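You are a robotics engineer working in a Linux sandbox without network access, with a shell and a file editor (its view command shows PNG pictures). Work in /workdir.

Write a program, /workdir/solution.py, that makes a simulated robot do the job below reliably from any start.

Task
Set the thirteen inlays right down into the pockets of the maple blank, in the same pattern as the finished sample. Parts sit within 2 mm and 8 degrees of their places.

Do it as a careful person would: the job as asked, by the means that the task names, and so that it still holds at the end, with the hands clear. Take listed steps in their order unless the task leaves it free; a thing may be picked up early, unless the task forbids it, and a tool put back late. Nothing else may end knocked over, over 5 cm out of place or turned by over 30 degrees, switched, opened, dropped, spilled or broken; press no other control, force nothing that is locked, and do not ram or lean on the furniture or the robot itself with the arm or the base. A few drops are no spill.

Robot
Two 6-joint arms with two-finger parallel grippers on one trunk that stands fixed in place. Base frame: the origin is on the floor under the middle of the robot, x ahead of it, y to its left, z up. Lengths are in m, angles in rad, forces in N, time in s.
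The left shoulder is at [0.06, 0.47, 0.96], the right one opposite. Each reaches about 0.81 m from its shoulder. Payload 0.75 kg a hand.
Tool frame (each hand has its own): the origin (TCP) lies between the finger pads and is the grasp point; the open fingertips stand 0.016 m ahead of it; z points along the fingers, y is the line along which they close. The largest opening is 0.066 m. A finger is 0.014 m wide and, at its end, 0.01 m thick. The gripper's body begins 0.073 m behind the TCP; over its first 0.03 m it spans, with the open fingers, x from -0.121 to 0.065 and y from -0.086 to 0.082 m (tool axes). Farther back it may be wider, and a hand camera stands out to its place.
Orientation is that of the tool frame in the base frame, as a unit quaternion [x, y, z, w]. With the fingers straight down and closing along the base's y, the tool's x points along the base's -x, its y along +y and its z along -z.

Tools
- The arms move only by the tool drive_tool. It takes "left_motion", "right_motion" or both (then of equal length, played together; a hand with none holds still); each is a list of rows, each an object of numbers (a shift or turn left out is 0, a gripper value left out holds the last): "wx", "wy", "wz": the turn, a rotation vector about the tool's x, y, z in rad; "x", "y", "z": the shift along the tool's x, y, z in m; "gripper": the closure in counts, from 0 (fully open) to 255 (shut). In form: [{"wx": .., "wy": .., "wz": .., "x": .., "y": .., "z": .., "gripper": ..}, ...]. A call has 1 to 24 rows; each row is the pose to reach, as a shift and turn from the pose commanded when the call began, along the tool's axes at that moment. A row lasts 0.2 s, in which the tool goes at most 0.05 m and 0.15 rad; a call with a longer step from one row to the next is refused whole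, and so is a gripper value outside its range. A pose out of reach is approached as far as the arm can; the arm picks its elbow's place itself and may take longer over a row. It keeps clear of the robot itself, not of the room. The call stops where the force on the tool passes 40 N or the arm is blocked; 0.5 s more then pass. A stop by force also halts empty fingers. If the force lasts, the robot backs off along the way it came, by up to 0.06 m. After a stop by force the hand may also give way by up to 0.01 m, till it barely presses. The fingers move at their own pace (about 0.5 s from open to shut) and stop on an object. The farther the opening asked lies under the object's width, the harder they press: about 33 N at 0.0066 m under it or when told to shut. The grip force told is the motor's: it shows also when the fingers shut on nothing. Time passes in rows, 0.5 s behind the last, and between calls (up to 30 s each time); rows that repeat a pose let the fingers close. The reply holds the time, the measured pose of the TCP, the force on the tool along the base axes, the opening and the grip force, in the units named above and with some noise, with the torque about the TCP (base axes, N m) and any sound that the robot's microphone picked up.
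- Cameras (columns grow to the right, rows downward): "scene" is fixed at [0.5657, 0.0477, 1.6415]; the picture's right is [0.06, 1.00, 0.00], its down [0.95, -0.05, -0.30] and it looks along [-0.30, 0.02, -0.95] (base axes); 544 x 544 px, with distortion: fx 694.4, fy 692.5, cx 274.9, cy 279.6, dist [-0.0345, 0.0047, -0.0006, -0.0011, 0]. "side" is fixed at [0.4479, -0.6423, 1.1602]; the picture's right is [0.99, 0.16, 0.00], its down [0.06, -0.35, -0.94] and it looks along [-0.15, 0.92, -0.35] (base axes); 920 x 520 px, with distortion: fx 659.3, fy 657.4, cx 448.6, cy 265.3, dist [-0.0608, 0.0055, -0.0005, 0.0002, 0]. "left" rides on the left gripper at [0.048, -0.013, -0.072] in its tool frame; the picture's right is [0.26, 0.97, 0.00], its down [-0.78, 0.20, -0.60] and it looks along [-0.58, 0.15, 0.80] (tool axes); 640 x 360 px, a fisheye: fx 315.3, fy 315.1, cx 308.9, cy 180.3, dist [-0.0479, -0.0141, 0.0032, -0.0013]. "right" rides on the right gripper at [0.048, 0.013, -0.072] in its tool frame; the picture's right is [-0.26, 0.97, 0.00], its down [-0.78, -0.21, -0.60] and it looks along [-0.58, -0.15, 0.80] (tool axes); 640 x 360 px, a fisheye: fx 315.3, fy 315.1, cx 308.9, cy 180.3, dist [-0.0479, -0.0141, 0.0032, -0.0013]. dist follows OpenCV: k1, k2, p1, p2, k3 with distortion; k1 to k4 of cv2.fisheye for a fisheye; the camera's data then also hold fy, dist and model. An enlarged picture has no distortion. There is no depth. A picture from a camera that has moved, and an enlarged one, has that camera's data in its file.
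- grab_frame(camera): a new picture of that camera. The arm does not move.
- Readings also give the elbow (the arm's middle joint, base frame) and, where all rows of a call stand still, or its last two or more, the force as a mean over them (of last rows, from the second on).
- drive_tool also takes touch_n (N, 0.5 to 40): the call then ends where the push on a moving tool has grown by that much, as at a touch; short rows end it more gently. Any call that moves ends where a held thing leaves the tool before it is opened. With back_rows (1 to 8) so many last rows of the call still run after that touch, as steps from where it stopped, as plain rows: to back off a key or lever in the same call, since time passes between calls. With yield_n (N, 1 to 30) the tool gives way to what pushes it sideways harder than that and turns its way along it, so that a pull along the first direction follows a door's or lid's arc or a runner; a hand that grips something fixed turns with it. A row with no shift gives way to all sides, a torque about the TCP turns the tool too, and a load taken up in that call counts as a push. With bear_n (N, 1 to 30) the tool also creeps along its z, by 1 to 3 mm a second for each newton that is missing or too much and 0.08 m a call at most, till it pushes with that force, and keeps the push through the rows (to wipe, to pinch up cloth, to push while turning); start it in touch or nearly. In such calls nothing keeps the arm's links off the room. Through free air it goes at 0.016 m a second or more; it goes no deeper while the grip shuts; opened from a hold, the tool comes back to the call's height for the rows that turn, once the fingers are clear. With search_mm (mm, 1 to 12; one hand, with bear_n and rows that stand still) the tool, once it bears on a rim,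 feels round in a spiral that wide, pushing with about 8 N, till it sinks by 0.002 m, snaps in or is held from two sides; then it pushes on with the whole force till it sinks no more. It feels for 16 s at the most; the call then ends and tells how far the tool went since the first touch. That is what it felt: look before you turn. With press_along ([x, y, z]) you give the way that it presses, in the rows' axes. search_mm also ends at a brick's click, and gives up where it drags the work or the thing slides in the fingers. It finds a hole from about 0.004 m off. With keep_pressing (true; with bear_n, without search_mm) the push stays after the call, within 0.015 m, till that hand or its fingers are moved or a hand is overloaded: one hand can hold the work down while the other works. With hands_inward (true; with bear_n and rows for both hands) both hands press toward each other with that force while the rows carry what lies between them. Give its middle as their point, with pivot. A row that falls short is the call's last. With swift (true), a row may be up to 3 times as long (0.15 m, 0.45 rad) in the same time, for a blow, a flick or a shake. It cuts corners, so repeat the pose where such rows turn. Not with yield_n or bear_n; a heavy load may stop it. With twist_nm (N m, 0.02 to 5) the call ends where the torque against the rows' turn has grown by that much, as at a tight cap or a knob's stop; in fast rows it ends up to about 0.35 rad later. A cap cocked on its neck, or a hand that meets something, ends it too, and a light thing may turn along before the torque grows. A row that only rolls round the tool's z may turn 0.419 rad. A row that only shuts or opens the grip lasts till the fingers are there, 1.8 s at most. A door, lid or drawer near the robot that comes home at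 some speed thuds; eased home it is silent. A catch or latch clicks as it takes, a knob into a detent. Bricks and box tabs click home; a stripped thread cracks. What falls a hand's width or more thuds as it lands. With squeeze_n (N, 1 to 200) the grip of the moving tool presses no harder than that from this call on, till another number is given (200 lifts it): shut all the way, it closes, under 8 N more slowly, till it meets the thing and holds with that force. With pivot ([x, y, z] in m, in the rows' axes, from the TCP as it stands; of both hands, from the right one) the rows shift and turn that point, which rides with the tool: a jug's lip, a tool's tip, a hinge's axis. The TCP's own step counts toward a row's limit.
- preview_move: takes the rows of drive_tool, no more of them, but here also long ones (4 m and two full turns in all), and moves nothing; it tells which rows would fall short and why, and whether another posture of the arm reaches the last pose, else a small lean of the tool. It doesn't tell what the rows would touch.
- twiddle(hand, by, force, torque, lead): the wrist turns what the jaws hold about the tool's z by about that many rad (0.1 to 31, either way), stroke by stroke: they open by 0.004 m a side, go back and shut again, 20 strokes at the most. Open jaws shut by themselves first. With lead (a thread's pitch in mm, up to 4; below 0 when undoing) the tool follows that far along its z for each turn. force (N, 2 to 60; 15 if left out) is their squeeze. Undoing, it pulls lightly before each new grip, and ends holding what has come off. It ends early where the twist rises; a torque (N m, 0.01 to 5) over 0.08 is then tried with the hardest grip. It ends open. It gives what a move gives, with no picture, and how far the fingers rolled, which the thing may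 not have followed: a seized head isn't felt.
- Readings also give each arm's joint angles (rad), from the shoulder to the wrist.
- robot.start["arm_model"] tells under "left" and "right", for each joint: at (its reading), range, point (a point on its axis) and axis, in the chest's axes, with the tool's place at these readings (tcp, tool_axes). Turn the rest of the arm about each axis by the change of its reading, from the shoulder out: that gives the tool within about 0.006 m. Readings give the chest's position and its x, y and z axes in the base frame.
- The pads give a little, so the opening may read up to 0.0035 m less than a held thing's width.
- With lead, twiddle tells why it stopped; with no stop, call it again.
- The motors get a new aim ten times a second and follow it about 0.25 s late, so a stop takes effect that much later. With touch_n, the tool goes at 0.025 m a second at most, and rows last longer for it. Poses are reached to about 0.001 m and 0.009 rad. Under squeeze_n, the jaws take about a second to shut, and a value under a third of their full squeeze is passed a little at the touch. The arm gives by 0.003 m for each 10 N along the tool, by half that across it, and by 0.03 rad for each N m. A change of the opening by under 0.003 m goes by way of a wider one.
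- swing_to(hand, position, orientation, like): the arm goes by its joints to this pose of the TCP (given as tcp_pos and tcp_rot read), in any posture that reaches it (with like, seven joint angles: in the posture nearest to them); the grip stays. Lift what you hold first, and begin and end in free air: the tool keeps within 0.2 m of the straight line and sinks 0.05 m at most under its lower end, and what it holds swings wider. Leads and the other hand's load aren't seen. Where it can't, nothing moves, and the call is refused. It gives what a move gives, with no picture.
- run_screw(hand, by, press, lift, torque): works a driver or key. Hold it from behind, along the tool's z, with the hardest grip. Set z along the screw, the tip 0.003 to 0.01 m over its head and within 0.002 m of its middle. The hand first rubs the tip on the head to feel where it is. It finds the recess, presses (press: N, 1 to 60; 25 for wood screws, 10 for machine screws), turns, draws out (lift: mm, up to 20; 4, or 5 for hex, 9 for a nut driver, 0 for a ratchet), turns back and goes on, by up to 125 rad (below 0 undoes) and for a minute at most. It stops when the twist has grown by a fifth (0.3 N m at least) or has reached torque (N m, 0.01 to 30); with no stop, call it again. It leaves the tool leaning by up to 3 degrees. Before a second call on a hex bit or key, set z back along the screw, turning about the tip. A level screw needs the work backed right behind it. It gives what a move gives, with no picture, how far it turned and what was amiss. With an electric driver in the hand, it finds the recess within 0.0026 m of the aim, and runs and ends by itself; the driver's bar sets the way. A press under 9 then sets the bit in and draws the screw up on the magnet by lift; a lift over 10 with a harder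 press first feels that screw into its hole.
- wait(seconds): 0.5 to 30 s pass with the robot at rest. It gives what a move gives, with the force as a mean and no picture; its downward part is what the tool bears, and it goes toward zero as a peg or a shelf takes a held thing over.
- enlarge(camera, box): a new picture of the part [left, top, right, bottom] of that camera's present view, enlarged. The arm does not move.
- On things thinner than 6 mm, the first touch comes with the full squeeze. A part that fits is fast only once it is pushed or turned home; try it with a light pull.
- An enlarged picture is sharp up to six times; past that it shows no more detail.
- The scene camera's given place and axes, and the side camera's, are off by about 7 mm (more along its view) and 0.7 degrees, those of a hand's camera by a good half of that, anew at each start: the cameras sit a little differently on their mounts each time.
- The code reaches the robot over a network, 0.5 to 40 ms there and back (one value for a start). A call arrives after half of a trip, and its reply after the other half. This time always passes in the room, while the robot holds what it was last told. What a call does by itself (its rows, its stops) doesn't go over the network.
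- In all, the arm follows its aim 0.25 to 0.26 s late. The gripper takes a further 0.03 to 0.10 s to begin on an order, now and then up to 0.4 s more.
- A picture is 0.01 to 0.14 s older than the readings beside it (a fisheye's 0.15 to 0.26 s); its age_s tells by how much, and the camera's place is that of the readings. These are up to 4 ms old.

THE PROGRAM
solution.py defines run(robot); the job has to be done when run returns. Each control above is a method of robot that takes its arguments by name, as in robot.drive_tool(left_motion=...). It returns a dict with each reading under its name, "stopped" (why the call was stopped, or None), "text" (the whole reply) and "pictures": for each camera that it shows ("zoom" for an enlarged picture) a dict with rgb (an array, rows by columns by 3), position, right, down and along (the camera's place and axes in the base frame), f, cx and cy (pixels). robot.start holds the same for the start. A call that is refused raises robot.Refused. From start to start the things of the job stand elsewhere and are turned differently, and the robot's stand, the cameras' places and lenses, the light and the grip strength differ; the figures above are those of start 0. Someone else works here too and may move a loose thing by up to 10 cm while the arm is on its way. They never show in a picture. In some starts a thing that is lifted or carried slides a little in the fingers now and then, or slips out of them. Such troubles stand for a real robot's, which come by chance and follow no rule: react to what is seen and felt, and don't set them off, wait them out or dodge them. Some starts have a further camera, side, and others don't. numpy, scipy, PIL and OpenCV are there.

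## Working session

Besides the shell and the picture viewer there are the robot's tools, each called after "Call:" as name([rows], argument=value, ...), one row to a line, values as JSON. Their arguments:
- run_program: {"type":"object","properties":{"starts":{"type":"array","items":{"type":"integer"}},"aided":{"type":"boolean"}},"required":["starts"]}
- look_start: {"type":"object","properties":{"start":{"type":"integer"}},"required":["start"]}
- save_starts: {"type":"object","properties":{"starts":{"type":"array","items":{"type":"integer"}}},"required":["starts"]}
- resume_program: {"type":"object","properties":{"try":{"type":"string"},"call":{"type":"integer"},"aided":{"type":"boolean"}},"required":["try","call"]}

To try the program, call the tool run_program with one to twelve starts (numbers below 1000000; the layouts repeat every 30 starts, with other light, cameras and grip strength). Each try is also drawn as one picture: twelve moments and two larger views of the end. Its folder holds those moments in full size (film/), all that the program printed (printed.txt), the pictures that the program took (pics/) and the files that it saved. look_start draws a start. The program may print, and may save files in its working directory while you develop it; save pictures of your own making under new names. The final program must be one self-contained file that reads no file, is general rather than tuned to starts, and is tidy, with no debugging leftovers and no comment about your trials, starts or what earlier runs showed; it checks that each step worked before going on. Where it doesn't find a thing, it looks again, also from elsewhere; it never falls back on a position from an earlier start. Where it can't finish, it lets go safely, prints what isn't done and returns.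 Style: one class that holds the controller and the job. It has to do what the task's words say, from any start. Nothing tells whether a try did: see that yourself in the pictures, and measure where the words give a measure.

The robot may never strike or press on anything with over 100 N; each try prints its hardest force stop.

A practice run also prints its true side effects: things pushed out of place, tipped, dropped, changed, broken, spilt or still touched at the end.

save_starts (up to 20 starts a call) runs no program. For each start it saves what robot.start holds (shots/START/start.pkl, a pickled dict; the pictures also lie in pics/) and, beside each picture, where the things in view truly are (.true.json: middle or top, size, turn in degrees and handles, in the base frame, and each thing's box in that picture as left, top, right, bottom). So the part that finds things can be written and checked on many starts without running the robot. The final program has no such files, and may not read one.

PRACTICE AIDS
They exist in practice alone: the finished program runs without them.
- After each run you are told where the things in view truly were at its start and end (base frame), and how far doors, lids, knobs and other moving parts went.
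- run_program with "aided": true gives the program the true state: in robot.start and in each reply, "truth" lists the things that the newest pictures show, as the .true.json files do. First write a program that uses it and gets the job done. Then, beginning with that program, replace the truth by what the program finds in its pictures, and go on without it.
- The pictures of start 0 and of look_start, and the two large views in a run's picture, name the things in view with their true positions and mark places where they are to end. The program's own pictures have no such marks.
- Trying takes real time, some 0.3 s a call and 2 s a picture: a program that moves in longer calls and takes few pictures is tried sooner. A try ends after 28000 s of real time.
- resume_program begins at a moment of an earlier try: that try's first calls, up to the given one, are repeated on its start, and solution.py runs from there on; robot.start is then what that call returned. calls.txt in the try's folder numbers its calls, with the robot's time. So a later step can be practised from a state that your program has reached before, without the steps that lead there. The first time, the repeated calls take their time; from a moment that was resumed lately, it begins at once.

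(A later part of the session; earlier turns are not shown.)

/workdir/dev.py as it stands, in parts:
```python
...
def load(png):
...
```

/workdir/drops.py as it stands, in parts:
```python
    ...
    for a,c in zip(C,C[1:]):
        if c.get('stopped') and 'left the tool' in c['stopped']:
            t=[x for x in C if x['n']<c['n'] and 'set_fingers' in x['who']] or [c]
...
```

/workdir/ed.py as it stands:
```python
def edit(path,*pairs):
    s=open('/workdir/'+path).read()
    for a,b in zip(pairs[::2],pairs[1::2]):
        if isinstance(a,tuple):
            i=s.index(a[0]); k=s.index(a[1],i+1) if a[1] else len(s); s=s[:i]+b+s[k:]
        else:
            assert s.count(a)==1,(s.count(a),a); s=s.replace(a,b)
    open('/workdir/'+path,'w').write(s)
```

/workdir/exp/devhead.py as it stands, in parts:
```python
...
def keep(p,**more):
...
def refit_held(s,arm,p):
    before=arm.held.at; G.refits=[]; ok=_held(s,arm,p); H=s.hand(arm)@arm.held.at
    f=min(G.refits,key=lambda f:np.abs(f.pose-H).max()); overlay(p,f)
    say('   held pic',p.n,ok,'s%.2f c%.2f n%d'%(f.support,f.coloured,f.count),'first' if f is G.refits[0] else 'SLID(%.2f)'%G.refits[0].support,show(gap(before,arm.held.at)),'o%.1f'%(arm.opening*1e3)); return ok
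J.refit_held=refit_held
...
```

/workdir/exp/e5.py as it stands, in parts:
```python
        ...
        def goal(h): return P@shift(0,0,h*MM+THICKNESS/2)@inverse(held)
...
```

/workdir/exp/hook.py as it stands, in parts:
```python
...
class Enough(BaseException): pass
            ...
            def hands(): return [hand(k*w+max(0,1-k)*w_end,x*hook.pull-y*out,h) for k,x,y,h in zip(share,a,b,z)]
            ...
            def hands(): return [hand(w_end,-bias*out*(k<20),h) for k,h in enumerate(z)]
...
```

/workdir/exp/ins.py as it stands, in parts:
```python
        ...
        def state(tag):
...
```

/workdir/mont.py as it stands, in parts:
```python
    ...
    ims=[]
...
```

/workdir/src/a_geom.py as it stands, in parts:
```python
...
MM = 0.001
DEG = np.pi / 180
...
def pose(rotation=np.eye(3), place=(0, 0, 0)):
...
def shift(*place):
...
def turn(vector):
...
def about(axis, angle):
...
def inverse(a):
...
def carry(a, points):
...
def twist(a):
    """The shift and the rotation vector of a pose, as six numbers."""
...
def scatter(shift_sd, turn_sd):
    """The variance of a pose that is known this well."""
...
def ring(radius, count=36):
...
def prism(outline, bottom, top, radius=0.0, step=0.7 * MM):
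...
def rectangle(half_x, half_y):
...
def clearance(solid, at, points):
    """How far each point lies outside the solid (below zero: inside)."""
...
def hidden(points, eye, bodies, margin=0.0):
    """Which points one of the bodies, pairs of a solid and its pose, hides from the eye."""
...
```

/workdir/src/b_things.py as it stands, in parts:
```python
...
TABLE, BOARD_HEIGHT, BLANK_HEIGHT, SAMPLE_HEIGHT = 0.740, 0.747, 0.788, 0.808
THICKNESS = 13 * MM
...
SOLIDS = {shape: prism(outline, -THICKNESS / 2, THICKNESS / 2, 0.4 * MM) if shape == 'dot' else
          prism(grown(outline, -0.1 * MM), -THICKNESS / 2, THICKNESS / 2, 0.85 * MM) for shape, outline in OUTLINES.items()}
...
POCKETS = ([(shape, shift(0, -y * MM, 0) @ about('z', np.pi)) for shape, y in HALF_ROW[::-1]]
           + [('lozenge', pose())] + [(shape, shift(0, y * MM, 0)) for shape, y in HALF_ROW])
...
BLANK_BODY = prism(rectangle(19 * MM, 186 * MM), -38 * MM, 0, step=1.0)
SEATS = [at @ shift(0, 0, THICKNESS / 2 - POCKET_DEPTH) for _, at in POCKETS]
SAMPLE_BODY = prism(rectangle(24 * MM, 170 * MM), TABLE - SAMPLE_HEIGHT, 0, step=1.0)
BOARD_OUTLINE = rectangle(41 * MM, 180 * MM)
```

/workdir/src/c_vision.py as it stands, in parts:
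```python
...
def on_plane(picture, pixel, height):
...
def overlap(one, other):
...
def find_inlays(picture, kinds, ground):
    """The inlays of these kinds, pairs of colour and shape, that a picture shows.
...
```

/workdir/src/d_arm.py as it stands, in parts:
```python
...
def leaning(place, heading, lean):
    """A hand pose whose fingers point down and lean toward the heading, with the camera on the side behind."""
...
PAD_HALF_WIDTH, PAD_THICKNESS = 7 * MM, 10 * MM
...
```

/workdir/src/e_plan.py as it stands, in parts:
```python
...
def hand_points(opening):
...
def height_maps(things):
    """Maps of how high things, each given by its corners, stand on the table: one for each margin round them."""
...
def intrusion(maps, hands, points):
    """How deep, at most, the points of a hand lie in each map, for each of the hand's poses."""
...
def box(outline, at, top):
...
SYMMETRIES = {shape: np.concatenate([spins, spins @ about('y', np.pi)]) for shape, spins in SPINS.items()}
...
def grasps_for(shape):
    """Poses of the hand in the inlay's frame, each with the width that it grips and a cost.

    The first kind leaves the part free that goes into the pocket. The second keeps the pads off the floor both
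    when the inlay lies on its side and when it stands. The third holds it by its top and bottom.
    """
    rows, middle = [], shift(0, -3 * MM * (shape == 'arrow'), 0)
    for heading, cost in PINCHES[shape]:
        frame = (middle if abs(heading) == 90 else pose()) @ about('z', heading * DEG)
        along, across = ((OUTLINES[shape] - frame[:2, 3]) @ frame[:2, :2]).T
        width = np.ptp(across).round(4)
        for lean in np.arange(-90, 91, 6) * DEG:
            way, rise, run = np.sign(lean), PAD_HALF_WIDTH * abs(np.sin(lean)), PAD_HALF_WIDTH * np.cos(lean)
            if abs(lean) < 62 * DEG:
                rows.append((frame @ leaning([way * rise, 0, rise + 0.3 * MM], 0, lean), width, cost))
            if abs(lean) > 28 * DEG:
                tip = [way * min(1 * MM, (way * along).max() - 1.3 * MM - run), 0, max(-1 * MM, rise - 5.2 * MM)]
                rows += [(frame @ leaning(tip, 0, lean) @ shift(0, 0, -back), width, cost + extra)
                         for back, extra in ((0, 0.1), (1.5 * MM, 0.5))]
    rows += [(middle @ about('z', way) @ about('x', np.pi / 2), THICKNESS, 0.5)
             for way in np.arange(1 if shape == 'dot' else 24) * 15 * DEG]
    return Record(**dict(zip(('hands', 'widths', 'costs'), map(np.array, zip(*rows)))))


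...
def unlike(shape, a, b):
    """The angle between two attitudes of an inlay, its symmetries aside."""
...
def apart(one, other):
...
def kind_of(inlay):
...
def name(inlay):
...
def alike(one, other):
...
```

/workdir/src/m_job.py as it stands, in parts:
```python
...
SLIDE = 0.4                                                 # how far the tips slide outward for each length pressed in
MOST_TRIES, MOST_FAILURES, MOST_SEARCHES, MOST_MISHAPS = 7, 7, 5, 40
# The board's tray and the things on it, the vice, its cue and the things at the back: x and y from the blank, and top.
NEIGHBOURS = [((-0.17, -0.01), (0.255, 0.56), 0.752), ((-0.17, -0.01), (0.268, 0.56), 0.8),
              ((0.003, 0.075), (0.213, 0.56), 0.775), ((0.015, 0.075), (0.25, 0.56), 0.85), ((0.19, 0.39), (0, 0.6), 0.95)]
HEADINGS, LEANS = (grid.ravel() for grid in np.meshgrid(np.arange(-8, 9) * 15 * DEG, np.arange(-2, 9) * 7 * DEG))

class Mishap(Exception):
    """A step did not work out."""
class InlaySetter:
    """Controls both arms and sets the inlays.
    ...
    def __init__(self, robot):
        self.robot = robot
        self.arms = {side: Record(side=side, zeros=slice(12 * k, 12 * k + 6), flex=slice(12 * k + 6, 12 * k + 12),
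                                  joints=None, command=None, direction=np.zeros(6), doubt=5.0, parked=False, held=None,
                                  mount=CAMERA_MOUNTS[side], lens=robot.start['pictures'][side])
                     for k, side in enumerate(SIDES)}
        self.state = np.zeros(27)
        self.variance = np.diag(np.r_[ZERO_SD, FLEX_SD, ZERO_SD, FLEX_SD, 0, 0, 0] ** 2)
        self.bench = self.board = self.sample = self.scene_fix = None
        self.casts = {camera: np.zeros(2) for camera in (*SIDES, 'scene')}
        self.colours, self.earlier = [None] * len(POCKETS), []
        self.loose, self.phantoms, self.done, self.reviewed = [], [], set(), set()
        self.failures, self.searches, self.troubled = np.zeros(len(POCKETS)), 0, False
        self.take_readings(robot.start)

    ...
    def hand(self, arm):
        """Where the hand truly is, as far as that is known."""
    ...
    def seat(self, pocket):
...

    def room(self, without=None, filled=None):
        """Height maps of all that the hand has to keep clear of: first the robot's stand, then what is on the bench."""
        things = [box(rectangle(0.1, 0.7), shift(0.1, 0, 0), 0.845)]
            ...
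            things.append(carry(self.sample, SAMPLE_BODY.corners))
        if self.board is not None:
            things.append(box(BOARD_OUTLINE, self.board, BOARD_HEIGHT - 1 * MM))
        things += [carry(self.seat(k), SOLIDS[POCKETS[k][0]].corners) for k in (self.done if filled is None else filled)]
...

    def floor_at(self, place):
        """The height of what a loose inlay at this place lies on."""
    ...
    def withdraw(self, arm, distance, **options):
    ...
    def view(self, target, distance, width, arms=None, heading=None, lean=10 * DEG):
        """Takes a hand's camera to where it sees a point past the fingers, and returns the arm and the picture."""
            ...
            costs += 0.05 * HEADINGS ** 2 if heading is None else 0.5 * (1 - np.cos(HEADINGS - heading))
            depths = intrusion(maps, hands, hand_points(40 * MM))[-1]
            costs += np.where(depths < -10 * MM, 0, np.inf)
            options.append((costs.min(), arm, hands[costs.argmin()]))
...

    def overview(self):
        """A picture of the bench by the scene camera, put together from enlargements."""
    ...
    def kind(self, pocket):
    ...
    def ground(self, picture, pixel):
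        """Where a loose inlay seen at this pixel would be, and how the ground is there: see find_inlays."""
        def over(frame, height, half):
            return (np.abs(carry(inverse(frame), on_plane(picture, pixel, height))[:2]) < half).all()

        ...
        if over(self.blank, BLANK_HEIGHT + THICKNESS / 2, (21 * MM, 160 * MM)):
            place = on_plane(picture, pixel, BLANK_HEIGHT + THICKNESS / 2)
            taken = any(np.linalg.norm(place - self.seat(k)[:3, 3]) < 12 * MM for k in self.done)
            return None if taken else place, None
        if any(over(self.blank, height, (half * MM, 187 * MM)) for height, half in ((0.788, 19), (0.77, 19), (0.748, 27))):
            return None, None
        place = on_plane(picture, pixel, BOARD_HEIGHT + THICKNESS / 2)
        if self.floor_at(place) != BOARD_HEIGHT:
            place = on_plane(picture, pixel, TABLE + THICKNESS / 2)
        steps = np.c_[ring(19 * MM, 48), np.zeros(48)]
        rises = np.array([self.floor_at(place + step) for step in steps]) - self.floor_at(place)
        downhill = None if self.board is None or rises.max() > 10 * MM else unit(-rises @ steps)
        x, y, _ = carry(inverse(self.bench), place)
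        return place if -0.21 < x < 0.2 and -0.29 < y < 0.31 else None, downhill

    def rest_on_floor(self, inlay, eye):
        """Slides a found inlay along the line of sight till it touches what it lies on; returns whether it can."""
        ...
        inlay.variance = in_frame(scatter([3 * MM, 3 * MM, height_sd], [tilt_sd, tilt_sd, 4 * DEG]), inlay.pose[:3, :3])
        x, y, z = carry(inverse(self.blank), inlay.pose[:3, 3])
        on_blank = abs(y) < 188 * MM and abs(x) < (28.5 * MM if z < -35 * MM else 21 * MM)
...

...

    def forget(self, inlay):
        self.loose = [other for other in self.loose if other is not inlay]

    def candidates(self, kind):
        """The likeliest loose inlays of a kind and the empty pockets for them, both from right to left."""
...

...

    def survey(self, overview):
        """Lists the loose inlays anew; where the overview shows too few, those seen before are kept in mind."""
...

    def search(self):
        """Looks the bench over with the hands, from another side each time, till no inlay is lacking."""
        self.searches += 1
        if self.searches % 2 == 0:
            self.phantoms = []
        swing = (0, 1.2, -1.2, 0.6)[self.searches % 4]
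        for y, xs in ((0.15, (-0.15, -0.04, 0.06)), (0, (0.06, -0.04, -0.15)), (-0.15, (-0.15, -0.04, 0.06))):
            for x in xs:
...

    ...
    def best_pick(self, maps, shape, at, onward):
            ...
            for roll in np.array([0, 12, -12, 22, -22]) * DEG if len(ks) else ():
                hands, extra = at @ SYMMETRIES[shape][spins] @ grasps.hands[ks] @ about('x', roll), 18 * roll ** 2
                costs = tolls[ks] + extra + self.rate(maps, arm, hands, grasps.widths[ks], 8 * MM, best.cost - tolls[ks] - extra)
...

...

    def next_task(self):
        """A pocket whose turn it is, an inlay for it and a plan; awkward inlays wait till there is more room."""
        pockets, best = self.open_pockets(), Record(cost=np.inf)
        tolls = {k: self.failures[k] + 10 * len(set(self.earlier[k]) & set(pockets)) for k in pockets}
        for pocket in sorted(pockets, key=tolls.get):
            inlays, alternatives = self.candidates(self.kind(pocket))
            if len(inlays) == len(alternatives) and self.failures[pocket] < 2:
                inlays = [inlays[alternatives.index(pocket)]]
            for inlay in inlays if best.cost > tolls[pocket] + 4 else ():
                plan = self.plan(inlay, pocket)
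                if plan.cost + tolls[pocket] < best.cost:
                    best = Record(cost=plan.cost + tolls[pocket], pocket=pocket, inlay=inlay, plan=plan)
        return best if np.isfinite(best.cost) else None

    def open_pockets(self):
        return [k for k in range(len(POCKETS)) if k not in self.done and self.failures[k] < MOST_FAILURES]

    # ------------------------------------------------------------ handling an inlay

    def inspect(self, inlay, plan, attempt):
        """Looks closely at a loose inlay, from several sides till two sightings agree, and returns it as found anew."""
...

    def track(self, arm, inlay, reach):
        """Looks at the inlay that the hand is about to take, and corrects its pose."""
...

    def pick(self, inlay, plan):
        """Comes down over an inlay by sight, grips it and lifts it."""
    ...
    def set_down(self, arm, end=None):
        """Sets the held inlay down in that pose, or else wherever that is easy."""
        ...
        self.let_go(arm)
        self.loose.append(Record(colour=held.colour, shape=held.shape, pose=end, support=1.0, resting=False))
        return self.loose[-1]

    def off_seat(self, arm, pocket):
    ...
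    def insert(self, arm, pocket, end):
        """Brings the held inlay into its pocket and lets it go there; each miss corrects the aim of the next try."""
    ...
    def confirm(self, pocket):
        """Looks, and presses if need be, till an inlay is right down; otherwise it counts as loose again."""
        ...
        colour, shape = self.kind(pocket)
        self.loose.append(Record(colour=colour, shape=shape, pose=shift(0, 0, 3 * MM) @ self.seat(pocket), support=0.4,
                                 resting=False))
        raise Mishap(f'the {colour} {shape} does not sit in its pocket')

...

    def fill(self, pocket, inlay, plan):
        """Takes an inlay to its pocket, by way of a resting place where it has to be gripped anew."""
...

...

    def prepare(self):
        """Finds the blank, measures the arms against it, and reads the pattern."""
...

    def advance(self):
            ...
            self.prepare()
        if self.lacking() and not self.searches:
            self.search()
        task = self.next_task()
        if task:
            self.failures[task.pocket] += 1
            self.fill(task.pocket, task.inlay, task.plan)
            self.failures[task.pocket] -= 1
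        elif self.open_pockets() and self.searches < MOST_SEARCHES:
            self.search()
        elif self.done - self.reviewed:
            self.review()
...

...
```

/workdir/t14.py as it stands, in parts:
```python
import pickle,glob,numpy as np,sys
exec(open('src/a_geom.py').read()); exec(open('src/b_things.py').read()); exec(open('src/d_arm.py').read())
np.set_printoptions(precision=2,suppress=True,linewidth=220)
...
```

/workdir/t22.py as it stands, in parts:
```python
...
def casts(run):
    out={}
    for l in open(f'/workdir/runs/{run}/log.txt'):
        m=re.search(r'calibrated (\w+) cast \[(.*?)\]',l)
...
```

```bash
cd /workdir && cat > picks.py <<'EOF'
# picks.py RUNGLOB [regex] : each pick with its plan and result
import glob,re,sys,collections
rows=[]
for d in sorted(glob.glob('runs/'+sys.argv[1]+'*')):
    try: L=open(d+'/log.txt').read().split('\n')
    except: continue
    plan=None
    for i,l in enumerate(L):
        if ' plan ' in l and 'cost inf' not in l: plan=l
        if 'fingers 0.0' in l or ('left the tool' in l and 'MISHAP' in l):
            nxt=[x for x in L[i+1:i+8] if 'MISHAP' in x or 'held pic' in x][:1]
            res='FAIL '+(l if 'MISHAP' in l else nxt[0]).split('MISHAP')[1][:45] if 'MISHAP' in l or nxt and 'MISHAP' in nxt[0] else 'ok'
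            w=plan.split(); rows.append('%s %s %s %s'%(d[5:].replace('_start',' '),l.split()[0],re.sub(r' s\d\.\d\d','',' '.join(w[4:])).split(' rest')[0].split(' seat')[0],' '.join(l.split()[5:6]+l.split()[-1:]) if 'fingers 0' in l else '')+' '+res)
sel=[r for r in rows if re.search(sys.argv[2] if len(sys.argv)>2 else 'FAIL',r)]
print(len(rows),'picks'); print('\n'.join(sel))
EOF
python3 picks.py 02 'arrow.* t(8.|90) .*w26'; python3 picks.py 02 'arrow.* t0 .*w26' | awk '{print $NF}' | sort | uniq -c;  python3 picks.py 021 FAIL
```

```text
375 picks
020 144 74 red arrow (558.0 17.0 746.9) t90 y-84 cost 8.2 right w26 slant 38>40 roll 10 0.0 747.2) FAIL  the fingers did not close on the red arrow a
020 147 646 red arrow (479.8 82.1 746.9) t90 y65 cost 6.0 left w26 slant 18>44 roll 0 24.8 743.5) ok
021 154 309 red arrow (460.0 204.4 747.0) t89 y2 cost 3.7 left w26 slant 43>34 roll 0 25.1 747.4) ok
021 158 494 red arrow (503.5 49.6 753.9) t90 y-122 cost 5.2 left w26 slant 30>60 roll 0 25.0 749.2) ok
021 174 393 red arrow (558.3 18.1 746.9) t90 y-83 cost 8.3 right w26 slant 38>40 roll 10  FAIL  the right arm stopped: stopped in row 1 (rig
021 174 394 red arrow (558.3 18.1 746.9) t90 y-83 cost 8.3 right w26 slant 38>40 roll 10  FAIL  the right arm stopped: stopped in row 1 (rig
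021 174 418 red arrow (571.7 29.0 746.9) t90 y170 cost 11.5 left w26 slant 49>42 roll -8 16.4 748.6) FAIL  the fingers did not close on the red arrow a
021 177 359 red arrow (480.2 82.7 746.9) t90 y-123 cost 6.5 left w26 slant 6>56 roll -0 21.8 747.7) FAIL  the fingers did not close on the red arrow a
021 177 378 red arrow (480.9 81.2 746.9) t90 y-132 cost 6.2 left w26 slant 12>50 roll -0 24.9 746.0) ok
     10 ok
      1 picks
194 picks
021 153 357 red dot (516.5 81.2 753.5) t0 y150 cost 0.7 left w12 slant 36>36 roll 0 10.9 758.5) FAIL  the left arm stopped: stopped in row 10 (lef
021 153 361 red dot (516.5 81.2 753.5) t0 y150 cost 0.7 left w12 slant 36>36 roll 0  FAIL  the left arm stopped: stopped in row 10 (lef
021 154 227 black bar (385.9 204.8 753.5) t0 y-169 cost 0.0 left w8 slant 6>6 roll 0 7.0 753.8) FAIL  the left arm stopped: stopped in row 13 (lef
021 154 229 black bar (385.9 204.8 753.5) t0 y-169 cost 0.0 left w8 slant 6>6 roll 0  FAIL  the left arm stopped: stopped in row 13 (lef
021 156 136 red dot (438.4 -95.0 753.5) t0 y-159 cost 0.4 right w12 slant 30>30 roll -0 10.9 757.3) FAIL  the right arm stopped: stopped in row 18 (ri
021 156 138 red dot (438.4 -95.0 753.5) t0 y-159 cost 0.4 right w12 slant 30>30 roll -0  FAIL  the right arm stopped: stopped in row 18 (ri
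021 172 85 black dot (458.0 -16.0 753.5) t0 y168 cost 0.6 right w12 slant 30>30 roll 0  FAIL  the right arm stopped: stopped in row 8 (rig
021 174 393 red arrow (558.3 18.1 746.9) t90 y-83 cost 8.3 right w26 slant 38>40 roll 10  FAIL  the right arm stopped: stopped in row 1 (rig
021 174 394 red arrow (558.3 18.1 746.9) t90 y-83 cost 8.3 right w26 slant 38>40 roll 10  FAIL  the right arm stopped: stopped in row 1 (rig
021 174 418 red arrow (571.7 29.0 746.9) t90 y170 cost 11.5 left w26 slant 49>42 roll -8 16.4 748.6) FAIL  the fingers did not close on the red arrow a
021 177 359 red arrow (480.2 82.7 746.9) t90 y-123 cost 6.5 left w26 slant 6>56 roll -0 21.8 747.7) FAIL  the fingers did not close on the red arrow a
```

```bash
cd /workdir && cat drops.py; python3 drops.py 2>&1 | tail -22 | cut -c1-220; cat cands.log
```

```text
from dev import *
for f in sorted(glob.glob('runs/0[12]*/calls.pkl')):
    if f<'runs/016': continue
    C=[]; h=open(f,'rb')
    while True:
        try: C.append(pickle.load(h))
        except EOFError: break
    for a,c in zip(C,C[1:]):
        if c.get('stopped') and 'left the tool' in c['stopped']:
            t=[x for x in C if x['n']<c['n'] and 'set_fingers' in x['who']] or [c]
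            print(f[5:17],c['n'],c['who'][:3],c['side'],c['stopped'][11:17],'of',len(c['rows']),'from',(a['hand'][:3,3]*1e3).round(),'at',(c['hand'][:3,3]*1e3).round(),'o%.1f'%(a['o']*1e3),'sl%.0f'%(slant(c['hand'])/DEG),'since grip %.1f'%(c['t']-t[-1]['t']))
019_start38/ 1104 ['call', 'work_in', 'work_in'] left row 3  of 22 from [613.  48. 806.] at [614.  48. 803.] o11.0 sl38 since grip 12.2
020_start128 418 ['call', 'insert', 'fill'] left row 3  of 8 from [611.  34. 804.] at [615.  34. 816.] o7.0 sl49 since grip 93.3
020_start128 594 ['call', 'travel', 'set_down'] left row 8  of 12 from [615.  36. 823.] at [516.  43. 819.] o6.6 sl46 since grip 18.8
021_start153 361 ['call', 'travel', 'insert'] left row 10 of 24 from [578.  72. 832.] at [590.  72. 832.] o10.8 sl29 since grip 14.8
021_start154 229 ['call', 'travel', 'insert'] left row 13 of 14 from [383. 208. 764.] at [503.  79. 808.] o7.0 sl5 since grip 4.5
021_start156 138 ['call', 'travel', 'insert'] right row 18 of 24 from [441. -97. 767.] at [452. -77. 845.] o10.9 sl18 since grip 5.8
021_start172 85 ['call', 'enter', 'insert'] right row 8  of 11 from [608. -77. 815.] at [607. -82. 809.] o10.8 sl45 since grip 11.2
021_start174 393 ['call', 'set_fingers', 'pick'] right row 1  of 1 from [557.  20. 747.] at [558.  22. 748.] o37.1 sl38 since grip 36.9
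021_start174 394 ['call', 'withdraw', 'free_hands'] right row 1  of 6 from [558.  22. 748.] at [558.  22. 748.] o0.0 sl38 since grip 0.7
782
```

```bash
cd /workdir && cat > /tmp/e2.py <<'EOF'
from ed import edit
edit('src/b_things.py',
"SEATS = [", "BLANK_BASE = prism(rectangle(27 * MM, 186 * MM), TABLE - BLANK_HEIGHT, -38 * MM, step=1.0)\nSEATS = [",
"BOARD_OUTLINE = rectangle(41 * MM, 180 * MM)\n",
'''BOARD_OUTLINE = rectangle(41 * MM, 180 * MM)
# What else is on the bench (a tray, a vice with a cue, things at the back): spans in x and y from the blank, and top.
NEIGHBOURS = [prism(rectangle(np.ptp(xs) / 2, np.ptp(ys) / 2) + np.mean([xs, ys], 1), TABLE - BLANK_HEIGHT,
                    top - BLANK_HEIGHT, step=1.0)
              for xs, ys, top in (((-0.17, -0.01), (0.255, 0.56), 0.752), ((-0.17, -0.01), (0.268, 0.56), 0.8),
                                  ((0.003, 0.075), (0.213, 0.56), 0.775), ((0.015, 0.075), (0.25, 0.56), 0.85),
                                  ((0.19, 0.39), (0, 0.6), 0.95))]
''')
edit('src/e_plan.py',
('''        width = np.ptp(across).round(4)''','''    rows += [(middle @ about('z', way)'''),
'''        width, pointed = np.ptp(across).round(4), shape == 'arrow' and abs(heading) != 90
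        depths = ((3.5 * MM, 0, 0.1),) if pointed else ((1 * MM, 0, 0.1), (1 * MM, 1.5 * MM, 0.5))
        for lean in np.arange(-90, 91, 6) * DEG:
            way, rise, run = np.sign(lean), PAD_HALF_WIDTH * abs(np.sin(lean)), PAD_HALF_WIDTH * np.cos(lean)
            if abs(lean) < 62 * DEG:
                rows.append((frame @ leaning([way * rise, 0, rise + 0.3 * MM], 0, lean), width, cost + pointed * 3 * lean ** 2))
            for depth, back, extra in depths if abs(lean) > 28 * DEG else ():
                tip = [way * min(depth, (way * along).max() - 1.3 * MM - run), 0, max(-1 * MM, rise - 5.2 * MM)]
                rows.append((frame @ leaning(tip, 0, lean) @ shift(0, 0, -back), width, cost + extra))
''')
EOF
sleep 420; cat cands.log; ls -la cands.pkl
```

```text
782ls: cannot access 'cands.pkl': No such file or directory
```

```bash
cd /workdir && sed -i 's/, width, cost + pointed \* 3 \* lean \*\* 2))/, width, cost))/' /tmp/e2.py && cat >> /tmp/e2.py <<'EOF'
edit('src/e_plan.py',
"""    return Record(**dict(zip(('hands', 'widths', 'costs'), map(np.array, zip(*rows)))))
""",
"""    hands, widths, costs = map(np.array, zip(*rows))
    points = np.linalg.inv(hands)[:, 1] @ [0, 13 * MM, 0, 1] * (shape == 'arrow')
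    return Record(hands=hands, widths=widths, costs=costs, pivots=np.array([shift(0, y, 0) for y in points]))
""",
"""    when the inlay lies on its side and when it stands. The third holds it by its top and bottom.
""","""    when the inlay lies on its side and when it stands. The third holds it by its top and bottom. A hand that has
    to roll does so about its pivot, which keeps a finger from rising off the arrow's point.
""")
edit('src/m_job.py',
("# The board's tray and the things on it", "HEADINGS, LEANS"), "",
"MOST_TRIES, MOST_FAILURES, MOST_SEARCHES, MOST_MISHAPS = 7, 7, 5, 40",
"MOST_TRIES, MOST_FAILURES, MOST_SETBACKS, MOST_SEARCHES, MOST_MISHAPS = 7, 7, 6, 8, 70",
"self.loose, self.phantoms, self.done, self.reviewed = [], [], set(), set()","self.loose, self.setbacks, self.done, self.reviewed = [], [], set(), set()",
("    def room(self, without=None","        if self.board is not None:\n            things.append(box(BOARD"),
'''    def fixtures(self):
        """What stands on the bench, as pairs of a solid and its pose."""
        if self.bench is None:
            return []
        return ([(solid, self.bench) for solid in NEIGHBOURS] + [(BLANK_BODY, self.blank), (BLANK_BASE, self.blank)]
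                + [(SAMPLE_BODY, self.sample)] * (self.sample is not None))

    def room(self, without=None, filled=None):
        """Height maps of all that the hand has to keep clear of: first the robot's stand, then what is on the bench."""
        things = [box(rectangle(0.1, 0.7), shift(0.1, 0, 0), 0.845)]
        if self.bench is None:
            return height_maps(things + [box(rectangle(0.4, 0.6), shift(0.6, 0, 0), 0.85)])
        things += [carry(at, solid.corners) for solid, at in self.fixtures()]
''',
'''            depths = intrusion(maps, hands, hand_points(40 * MM))[-1]
''','''            for spot in np.c_[ring(10 * MM, 6), np.full(6, -4 * MM)] + target:
                costs += 0.6 * hidden((hands @ arm.mount)[:, :3, 3], spot, self.fixtures())
            depths = intrusion(maps, hands, hand_points(40 * MM))[-1]
''',
('''        def over(frame, height, half):''','''        steps = np.c_[ring(19 * MM, 48)'''),
'''        place = on_plane(picture, pixel, BLANK_HEIGHT + THICKNESS / 2)
        if (np.abs(carry(inverse(self.blank), place)[:2]) < [21 * MM, 160 * MM]).all():
            taken = any(np.linalg.norm(place - self.seat(k)[:3, 3]) < 12 * MM for k in self.done)
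            return None if taken else place, None
        place = on_plane(picture, pixel, BOARD_HEIGHT + THICKNESS / 2)
        if self.floor_at(place) != BOARD_HEIGHT:
            place = on_plane(picture, pixel, TABLE + THICKNESS / 2)
        if hidden(place[None], picture.at[:3, 3], self.fixtures())[0]:
            return None, None
''',
"return place if -0.21 < x < 0.2 and -0.29 < y < 0.31 else None, downhill","return place if -0.2 < x < 0.2 and -0.29 < y < 0.31 else None, downhill",
('''        x, y, z = carry(inverse(self.blank), inlay.pose[:3, 3])''','''    def forget(self'''),
'''        if floor > BOARD_HEIGHT:
            return self.floor_at(inlay.pose[:3, 3]) == BLANK_HEIGHT
        return min(clearance(*body, carry(inlay.pose, solid.points)).min() for body in self.fixtures()) > -4 * MM

    def note_inlays(self, picture, near=None, radius=np.inf):
        """Finds the loose inlays in a picture, or those near a point, and brings the list of them up to date."""
        def ground(pixel):
            place, downhill = self.ground(picture, pixel)
            far = place is not None and near is not None and np.linalg.norm((place - near)[:2]) > radius
            return None if far else place, downhill

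        kinds = sorted({self.kind(k) for k in range(len(POCKETS)) if k not in self.done})
        found = [inlay for inlay in find_inlays(picture, kinds, ground) if self.rest_on_floor(inlay, picture.at[:3, 3])]
        self.loose = found + [old for old in self.loose if all(apart(old, new) > 12 * MM for new in found)]
        return found

    def presume(self, colour, shape, at, support):
        """Notes a loose inlay that has not been seen there, but should be there."""
        self.loose.append(Record(colour=colour, shape=shape, pose=at, support=support, resting=False,
                                 variance=scatter(2 * MM, 5 * DEG)))
        return self.loose[-1]

''',
('''    def candidates(self, kind):''','''    def survey(self'''),
'''    def setbacks_with(self, inlay):
        """How often such an inlay could not be found, reached or gripped at this place."""
        return sum(alike(inlay, other) for other in self.setbacks)

    def candidates(self, kind):
        """The likeliest loose inlays of a kind and the empty pockets for them, both from right to left."""
        pockets = [k for k in range(len(POCKETS)) if k not in self.done and self.kind(k) == kind]
        inlays = [inlay for inlay in self.loose if kind_of(inlay) == kind and self.setbacks_with(inlay) < MOST_SETBACKS]
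        inlays.sort(key=lambda inlay: 0.25 * self.setbacks_with(inlay) - inlay.support)
        return sorted(inlays[:len(pockets)], key=lambda inlay: inlay.pose[1, 3]), pockets

    def lacking(self):
        """The kinds of which fewer loose inlays are known, and not in doubt, than there are empty pockets."""
        kinds = [self.kind(k) for k in self.open_pockets()]
        known = [kind_of(inlay) for inlay in self.loose if not self.setbacks_with(inlay)]
        return {kind for kind in kinds if known.count(kind) < kinds.count(kind)}

''',
('''        self.searches += 1
        if self.searches % 2''','''        for y, xs in ((0.15'''),
'''        self.searches += 1
        self.survey(self.overview())
        swing = (0.6, 0, 1.2, -1.2)[self.searches % 4]
''',
"hands, extra = at @ SYMMETRIES[shape][spins] @ grasps.hands[ks] @ about('x', roll), 18 * roll ** 2",
"rolled = grasps.hands @ grasps.pivots @ about('x', roll) @ np.linalg.inv(grasps.pivots)\n                hands, extra = at @ SYMMETRIES[shape][spins] @ rolled[ks], 18 * roll ** 2",
('''    def next_task(self):''','''    def open_pockets'''),
'''    def next_task(self):
        """A pocket whose turn it is, an inlay for it and a plan; awkward inlays wait till there is more room.

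        An inlay that seems out of reach still gets a closer look before a pocket is filled out of turn.
        """
        pockets, best = self.open_pockets(), Record(cost=np.inf)
        tolls = {k: self.failures[k] + OUT_OF_TURN * len(set(self.earlier[k]) & set(pockets)) for k in pockets}
        for pocket in sorted(pockets, key=tolls.get):
            inlays, alternatives = self.candidates(self.kind(pocket))
            if len(inlays) == len(alternatives) and self.failures[pocket] < 2:
                inlays = [inlays[alternatives.index(pocket)]]
            for inlay in inlays if best.cost > tolls[pocket] + 4 else ():
                plan = self.plan(inlay, pocket)
                cost = min(plan.cost, 0.8 * OUT_OF_TURN) + tolls[pocket] + 3 * self.setbacks_with(inlay)
                if cost < best.cost:
                    best = Record(cost=cost, pocket=pocket, inlay=inlay, plan=plan)
        return best

''',
"HEADINGS, LEANS = (grid","OUT_OF_TURN = 10                                            # the cost of filling a pocket before its turn\nHEADINGS, LEANS = (grid",
('''    def inspect(self, inlay''','''    def track(self'''),
'''    def inspect(self, inlay, plan):
        """Looks closely at a loose inlay, from several sides till two sightings agree, and returns it as found anew."""
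        arms, heading, attempt, sightings = None, 0, self.setbacks_with(inlay), [inlay]
        if np.isfinite(plan.cost):
            arms, heading = [plan.arm], np.arctan2(-plan.hand[1, 0], -plan.hand[0, 0])
        for count, swing in enumerate(np.roll([0, 0.8, -0.8, 1.5, -1.5], -2 * attempt)[:4]):
            place = sightings[-1].pose[:3, 3]
            _, picture = self.view(place, 0.135, 0.1, arms, heading + swing)
            found = [other for other in self.note_inlays(picture, place, 0.035) if kind_of(other) == kind_of(inlay)]
            if found:
                sightings.append(min(found, key=lambda other: apart(other, inlay) - 0.05 * other.support))
                if any(unlike(inlay.shape, old.pose, sightings[-1].pose) < 12 * DEG for old in sightings[:-1]):
                    sightings[1:] = sightings[-1:]
                    break
            elif count and len(sightings) == 1 and attempt % 2 and inlay.support > 0.7:
                sightings.append(inlay)
                break
            elif count and len(sightings) == 1:
                self.forget(inlay)
                raise Mishap(f'the {name(inlay)} is not where it was seen')
        best = max(sightings[1:], key=lambda other: other.support + 0.2 * other.resting)
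        self.loose = [best] + [other for other in self.loose if other is not inlay and apart(other, best) > 12 * MM]
        return best

''',
'''        self.loose.append(Record(colour=held.colour, shape=held.shape, pose=end, support=1.0, resting=False))
        return self.loose[-1]
''','''        return self.presume(held.colour, held.shape, end, 0.7)
''',
'''        self.loose.append(Record(colour=colour, shape=shape, pose=shift(0, 0, 3 * MM) @ self.seat(pocket), support=0.4,
                                 resting=False))
''','''        self.presume(colour, shape, shift(0, 0, 3 * MM) @ self.seat(pocket), 0.4)
''',
('''    def fill(self, pocket''','''    def prepare(self'''),
'''    def take(self, inlay, pocket, plan):
        """Has a close look at an inlay and takes it up; returns the plan by which it did so."""
        try:
            inlay = self.inspect(inlay, plan)
            plan = self.plan(inlay, pocket)
            if np.isinf(plan.cost):
                raise Mishap(f'the {name(inlay)} cannot be reached')
            self.pick(inlay, plan)
        except Mishap:
            self.setbacks.append(inlay)
            raise
        return plan

    def fill(self, pocket, inlay, plan):
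        """Takes an inlay to its pocket, by way of a resting place where it has to be gripped anew."""
        for _ in range(4):
            plan = self.take(inlay, pocket, plan)
            if plan.goal.pocket is not None:
                self.reviewed.clear()
                self.failures[pocket] += 1
                self.insert(plan.arm, pocket, plan.end)
                self.confirm(pocket)
                self.failures[pocket] -= 1
                self.searches = 0
                return
            inlay = self.set_down(plan.arm, plan.end)
        self.failures[pocket] += 1
        raise Mishap(f'the {name(inlay)} cannot be turned the right way')

    def free_hands(self):
        """Lifts the hands clear, and sets down what they still hold."""
        for arm in self.arms.values():
            if arm.held and arm.opening < 3 * MM:
                arm.held = None
            if not arm.parked and arm.command is not None:
                self.withdraw(arm, 20 * MM, opening=None if arm.held else arm.opening + 4 * MM)
            if arm.held:
                self.set_down(arm)

''',
('''        if self.lacking() and not self.searches:''','''        elif self.done - self.reviewed:'''),
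'''        task = self.next_task()
        if task.cost > OUT_OF_TURN and self.lacking() and self.searches < min(task.cost / 6, MOST_SEARCHES):
            self.search()
        elif np.isfinite(task.cost):
            self.fill(task.pocket, task.inlay, task.plan)
''')
EOF
sleep 200; cat cands.log; ls -la cands.pkl
```

```text
782ls: cannot access 'cands.pkl': No such file or directory
```

```bash
cd /workdir && for i in $(seq 56); do [ -f cands.pkl ] && break; sleep 10; done; cat cands.log; ls -la cands.pkl
```

```text
782

real	17m47.792s
user	34m34.460s
sys	0m30.213s
-rw-r--r-- 1 agent agent 36774827 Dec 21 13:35 cands.pkl
```

```bash
cd /workdir && PYTHONPATH=. python3 /tmp/e2.py && cat > tune.py <<'EOF'
from dev import *
import collections,os
class R0: start=pickle.load(open('/workdir/shots/0/start.pkl','rb'))
def tl(f): return np.degrees(np.arccos(min(1,abs(f.pose[2,2]))))
if not os.path.exists('cands2.pkl'):
    R=pickle.load(open('cands.pkl','rb')); rel={}
    for r in R:
        d=pickle.load(open(f'runs/{r.run}/k{r.n:03d}.pkl','rb')); j=InlaySetter(R0); j.state[24:]=twist(d['blank'])[[0,1,5]]; j.board,j.bench,j.sample=d['board'],d['bench'],d['sample']
        if r.run not in rel: rel[r.run]=[(int(w[0]),np.array([float(x.strip('()')) for x in w[7:10]])/1e3) for w in map(str.split,open(f'runs/{r.run}/log.txt')) if len(w)>9 and w[2]=='fingers']
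        touched=[q for c,q in rel[r.run] if c<=d['call']]; r.dropped=any('left the tool' in l and int(l.split()[0])<=d['call'] for l in open(f'runs/{r.run}/log.txt'))
        r.open={j2 for k in range(13) if k not in d['done'] for j2 in [('red black teal purple black red teal red black purple teal black red'.split()[k],POCKETS[k][0])]}
        for f in r.fits:
            f.depth=min(clearance(*b,carry(f.pose,SOLIDS[f.shape].points)).min() for b in j.fixtures()); f.hid=hidden(f.pose[:3,3][None],d['at'][:3,3],j.fixtures())[0]
            f.touched=any(np.linalg.norm((f.pose[:3,3]-q)[:2])<0.025 for q in touched); f.top=f.pose[2,3]>0.775
            f.merit0=f.merit; f.beside=(f.coloured-1)-(f.merit-f.evidence)/(0.5*f.count)
            f.match=None; f.good=False
            for k,t in enumerate(r.truth):
                if np.linalg.norm((f.pose[:3,3]-t.c)[:2])<0.011 and kind_of(f)==(t.colour,t.shape): f.match=k; f.good=abs(tl(f)-min(t.tilt,180-t.tilt))<12 and np.linalg.norm((f.pose[:3,3]-t.c)[:2])<0.007
        n=len(r.fits); r.over=np.zeros((n,n),bool)
        for a in range(n):
            for b in range(a):
                if np.linalg.norm(r.fits[a].pose[:3,3]-r.fits[b].pose[:3,3])<0.05: r.over[a,b]=r.over[b,a]=overlap(r.fits[a].hull,r.fits[b].hull)>=0.4
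    pickle.dump(R,open('cands2.pkl','wb'))
R=pickle.load(open('cands2.pkl','rb'))
def evaluate(merit,keep,verbose=False,only_open=False):
    C=collections.Counter(); L=[]
    for r in R:
        idx=[k for k,f in enumerate(r.fits) if keep(f) and (not only_open or kind_of(f) in r.open)]; idx.sort(key=lambda k:-merit(r.fits[k])); best=[]
        for k in idx:
            if not r.over[k,best].any(): best.append(k)
        F=[r.fits[k] for k in best]; F=[f for f in F if f.ok and (f.top or f.depth>-4e-3 and not f.hid and f.bench[0]>-0.2)]
        for k,t in enumerate(r.truth):
            if not t.vis: continue
            m=[f for f in F if f.match==k]; res='miss' if not m else 'ok' if m[0].good else 'pose'; C[r.cam,res]+=1
            if res!='ok': L.append((r.run,r.n,r.cam,res,t.colour,t.shape,'t%.0f'%t.tilt,(t.c[:2]*1e3).round(),'had' if any(f.match==k and f.good for f in r.fits) else 'none'))
        for f in F:
            if f.match is None and not f.touched and not f.top and not r.dropped: C[r.cam,'false']+=1; L.append((r.run,r.n,r.cam,'false',f.colour,f.shape,'t%.0f'%tl(f),(f.pose[:2,3]*1e3).round(),'s%.2f'%f.support))
    print(' | '.join(cam+' '+' '.join('%s %d'%(k,C[cam,k]) for k in ('ok','pose','miss','false')) for cam in ('scene','close','wide')))
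    return L
def old(f): return f.merit0+((0.06 if f.free else 0.25)*f.count if f.resting or f.propped else 0)
def k0(f): return f.support>0.5 and f.coloured>0.5
if __name__=='__main__':
    L=evaluate(old,k0); evaluate(old,k0,only_open=True)
    for pen in (0.1,0.25,0.4):
        for base in (0,0.1,0.2):
            print(pen,base,end=' '); evaluate(lambda f:f.merit0-base*f.count-(0 if f.resting or f.propped else (0.06 if f.free else pen)*f.count),k0)
EOF
time python3 tune.py
```

```text
scene ok 478 pose 141 miss 18 false 32 | close ok 382 pose 111 miss 32 false 99 | wide ok 41 pose 29 miss 16 false 68
scene ok 478 pose 141 miss 18 false 32 | close ok 384 pose 111 miss 30 false 80 | wide ok 41 pose 31 miss 14 false 63
0.1 0 scene ok 465 pose 153 miss 19 false 33 | close ok 382 pose 111 miss 32 false 99 | wide ok 41 pose 31 miss 14 false 65
0.1 0.1 scene ok 466 pose 152 miss 19 false 33 | close ok 383 pose 110 miss 32 false 99 | wide ok 41 pose 31 miss 14 false 65
0.1 0.2 scene ok 470 pose 148 miss 19 false 33 | close ok 383 pose 110 miss 32 false 99 | wide ok 41 pose 31 miss 14 false 66
0.25 0 scene ok 480 pose 139 miss 18 false 32 | close ok 382 pose 111 miss 32 false 99 | wide ok 41 pose 31 miss 14 false 67
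0.25 0.1 scene ok 481 pose 138 miss 18 false 32 | close ok 383 pose 110 miss 32 false 99 | wide ok 41 pose 32 miss 13 false 66
0.25 0.2 scene ok 483 pose 136 miss 18 false 32 | close ok 383 pose 110 miss 32 false 99 | wide ok 41 pose 32 miss 13 false 67
0.4 0 scene ok 484 pose 135 miss 18 false 32 | close ok 382 pose 111 miss 32 false 101 | wide ok 41 pose 31 miss 14 false 68
0.4 0.1 scene ok 485 pose 134 miss 18 false 32 | close ok 383 pose 110 miss 32 false 101 | wide ok 41 pose 32 miss 13 false 67
0.4 0.2 scene ok 486 pose 133 miss 18 false 32 | close ok 383 pose 110 miss 32 false 101 | wide ok 41 pose 32 miss 13 false 67
real	2m44.718s
user	2m43.604s
sys	0m0.969s
```

```bash
cd /workdir && cat > tune2.py <<'EOF'
from tune import *
for r in R:
    for f in r.fits:
        if f.match is not None: t=r.truth[f.match]; f.good=abs(tl(f)-min(t.tilt,180-t.tilt))<12
def report(L,kinds):
    G=collections.defaultdict(list)
    for x in L:
        if x[3] in kinds: G[x[0],x[3],x[4],x[5],tuple((x[7]/20).round())].append(x)
    for k,v in G.items(): print(k[0].replace('_start',' '),*k[1:4],v[0][6],v[0][7].astype(int),' '.join('%d%s:%s'%(x[1],x[2][0],x[8]) for x in v[:4]))
if __name__=='__main__':
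    evaluate(old,k0)
    for pen in (0.25,0.4):
        for base in (0,0.2,0.35):
            print(pen,base,end=' '); L=evaluate(lambda f:f.merit0-base*f.count-(0 if f.resting or f.propped else (0.06 if f.free else pen)*f.count),k0)
    L=evaluate(lambda f:f.merit0-0.2*f.count-(0 if f.resting or f.propped else (0.06 if f.free else .4)*f.count),k0)
    report(L,['miss','pose'])
EOF
python3 tune2.py | cut -c1-150
```

```text
scene ok 592 pose 27 miss 18 false 32 | close ok 492 pose 1 miss 32 false 99 | wide ok 69 pose 1 miss 16 false 68
0.25 0 scene ok 599 pose 20 miss 18 false 32 | close ok 492 pose 1 miss 32 false 99 | wide ok 71 pose 1 miss 14 false 67
0.25 0.2 scene ok 602 pose 17 miss 18 false 32 | close ok 492 pose 1 miss 32 false 99 | wide ok 71 pose 2 miss 13 false 67
0.25 0.35 scene ok 602 pose 17 miss 18 false 32 | close ok 494 pose 1 miss 30 false 97 | wide ok 71 pose 2 miss 13 false 69
0.4 0 scene ok 604 pose 15 miss 18 false 32 | close ok 492 pose 1 miss 32 false 101 | wide ok 71 pose 1 miss 14 false 68
0.4 0.2 scene ok 605 pose 14 miss 18 false 32 | close ok 492 pose 1 miss 32 false 101 | wide ok 71 pose 2 miss 13 false 67
0.4 0.35 scene ok 605 pose 14 miss 18 false 32 | close ok 494 pose 1 miss 30 false 99 | wide ok 71 pose 2 miss 13 false 69
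scene ok 605 pose 14 miss 18 false 32 | close ok 492 pose 1 miss 32 false 101 | wide ok 71 pose 2 miss 13 false 67
015 12 miss black bar t0 [ 360 -143] 42s:none 56s:none
015 12 pose black dot t0 [420 -10] 42s:none 56s:none
019 31 pose red arrow t0 [467 206] 53s:had
019 31 pose black bar t0 [381 236] 93c:had
019 38 miss black bar t0 [ 438 -241] 13s:had
019 38 miss black dot t0 [491 -40] 221c:none 263c:had
019 45 miss black bar t0 [ 360 -119] 27c:none 28c:none 29s:none
019 45 miss black dot t90 [334 111] 65c:had
020 123 pose teal lozenge t0 [487  38] 13s:had 228s:had
020 123 miss black dot t0 [476 -19] 62c:none 175c:none 228s:none
020 124 miss red arrow t90 [459 204] 150c:none 151c:none 152s:none 154w:none
020 127 pose teal bar t0 [ 527 -112] 13s:had
020 127 miss black dot t90 [445 -69] 19w:had
020 127 pose black bar t0 [425 175] 20w:none
020 127 miss purple diamond t0 [418  69] 20w:none
020 127 pose black dot t90 [445 -69] 20w:had
020 128 miss teal bar t0 [ 539 -169] 38c:none 39c:none 40s:none 118c:none
020 135 pose teal lozenge t0 [352  64] 13s:had
020 135 miss black dot t90 [334 111] 121c:had
020 144 miss purple diamond t0 [ 459 -168] 13s:had 28s:had
020 144 pose teal lozenge t0 [472 -54] 13s:had
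020 144 miss black bar t0 [ 409 -247] 13s:none 28s:had 48c:had
020 144 miss black dot t0 [472  -2] 22w:none
020 144 miss black bar t0 [424  78] 22w:none
020 144 miss purple diamond t90 [439  37] 22w:none
020 144 miss black dot t0 [ 471 -106] 22w:none
020 144 miss red arrow t0 [491  98] 22w:none
020 144 miss red dot t0 [ 530 -168] 86c:none
020 147 miss red arrow t90 [477  83] 20c:none
020 147 miss teal lozenge t0 [381 -91] 144s:none 166c:none
020 147 pose teal bar t0 [ 485 -157] 144s:had
020 147 miss black dot t90 [ 411 -182] 146c:had
021 154 pose red arrow t0 [434 118] 13s:had
021 156 miss black dot t0 [391 -14] 30c:none 31c:none 32s:none 87c:none
021 157 miss red arrow t0 [523  63] 16c:none 17c:none 18s:none
021 157 miss black dot t90 [445 -69] 130c:had 131c:had
021 158 pose purple diamond t0 [ 489 -180] 13s:had 40s:had
021 164 pose black dot t0 [480  -4] 13s:none
021 165 miss black dot t90 [334 111] 13s:had
021 172 miss teal bar t0 [500 -44] 15c:none
021 172 miss black bar t0 [409 216] 27s:none 28c:none 29c:none
021 172 pose black bar t29 [ 433 -152] 27s:had
021 172 miss black bar t29 [ 433 -152] 65c:none
021 174 miss red arrow t90 [553  16] 121s:none 123c:none
021 177 miss red arrow t90 [477  83] 15c:had
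021 177 miss red dot t0 [ 493 -271] 60s:none
```

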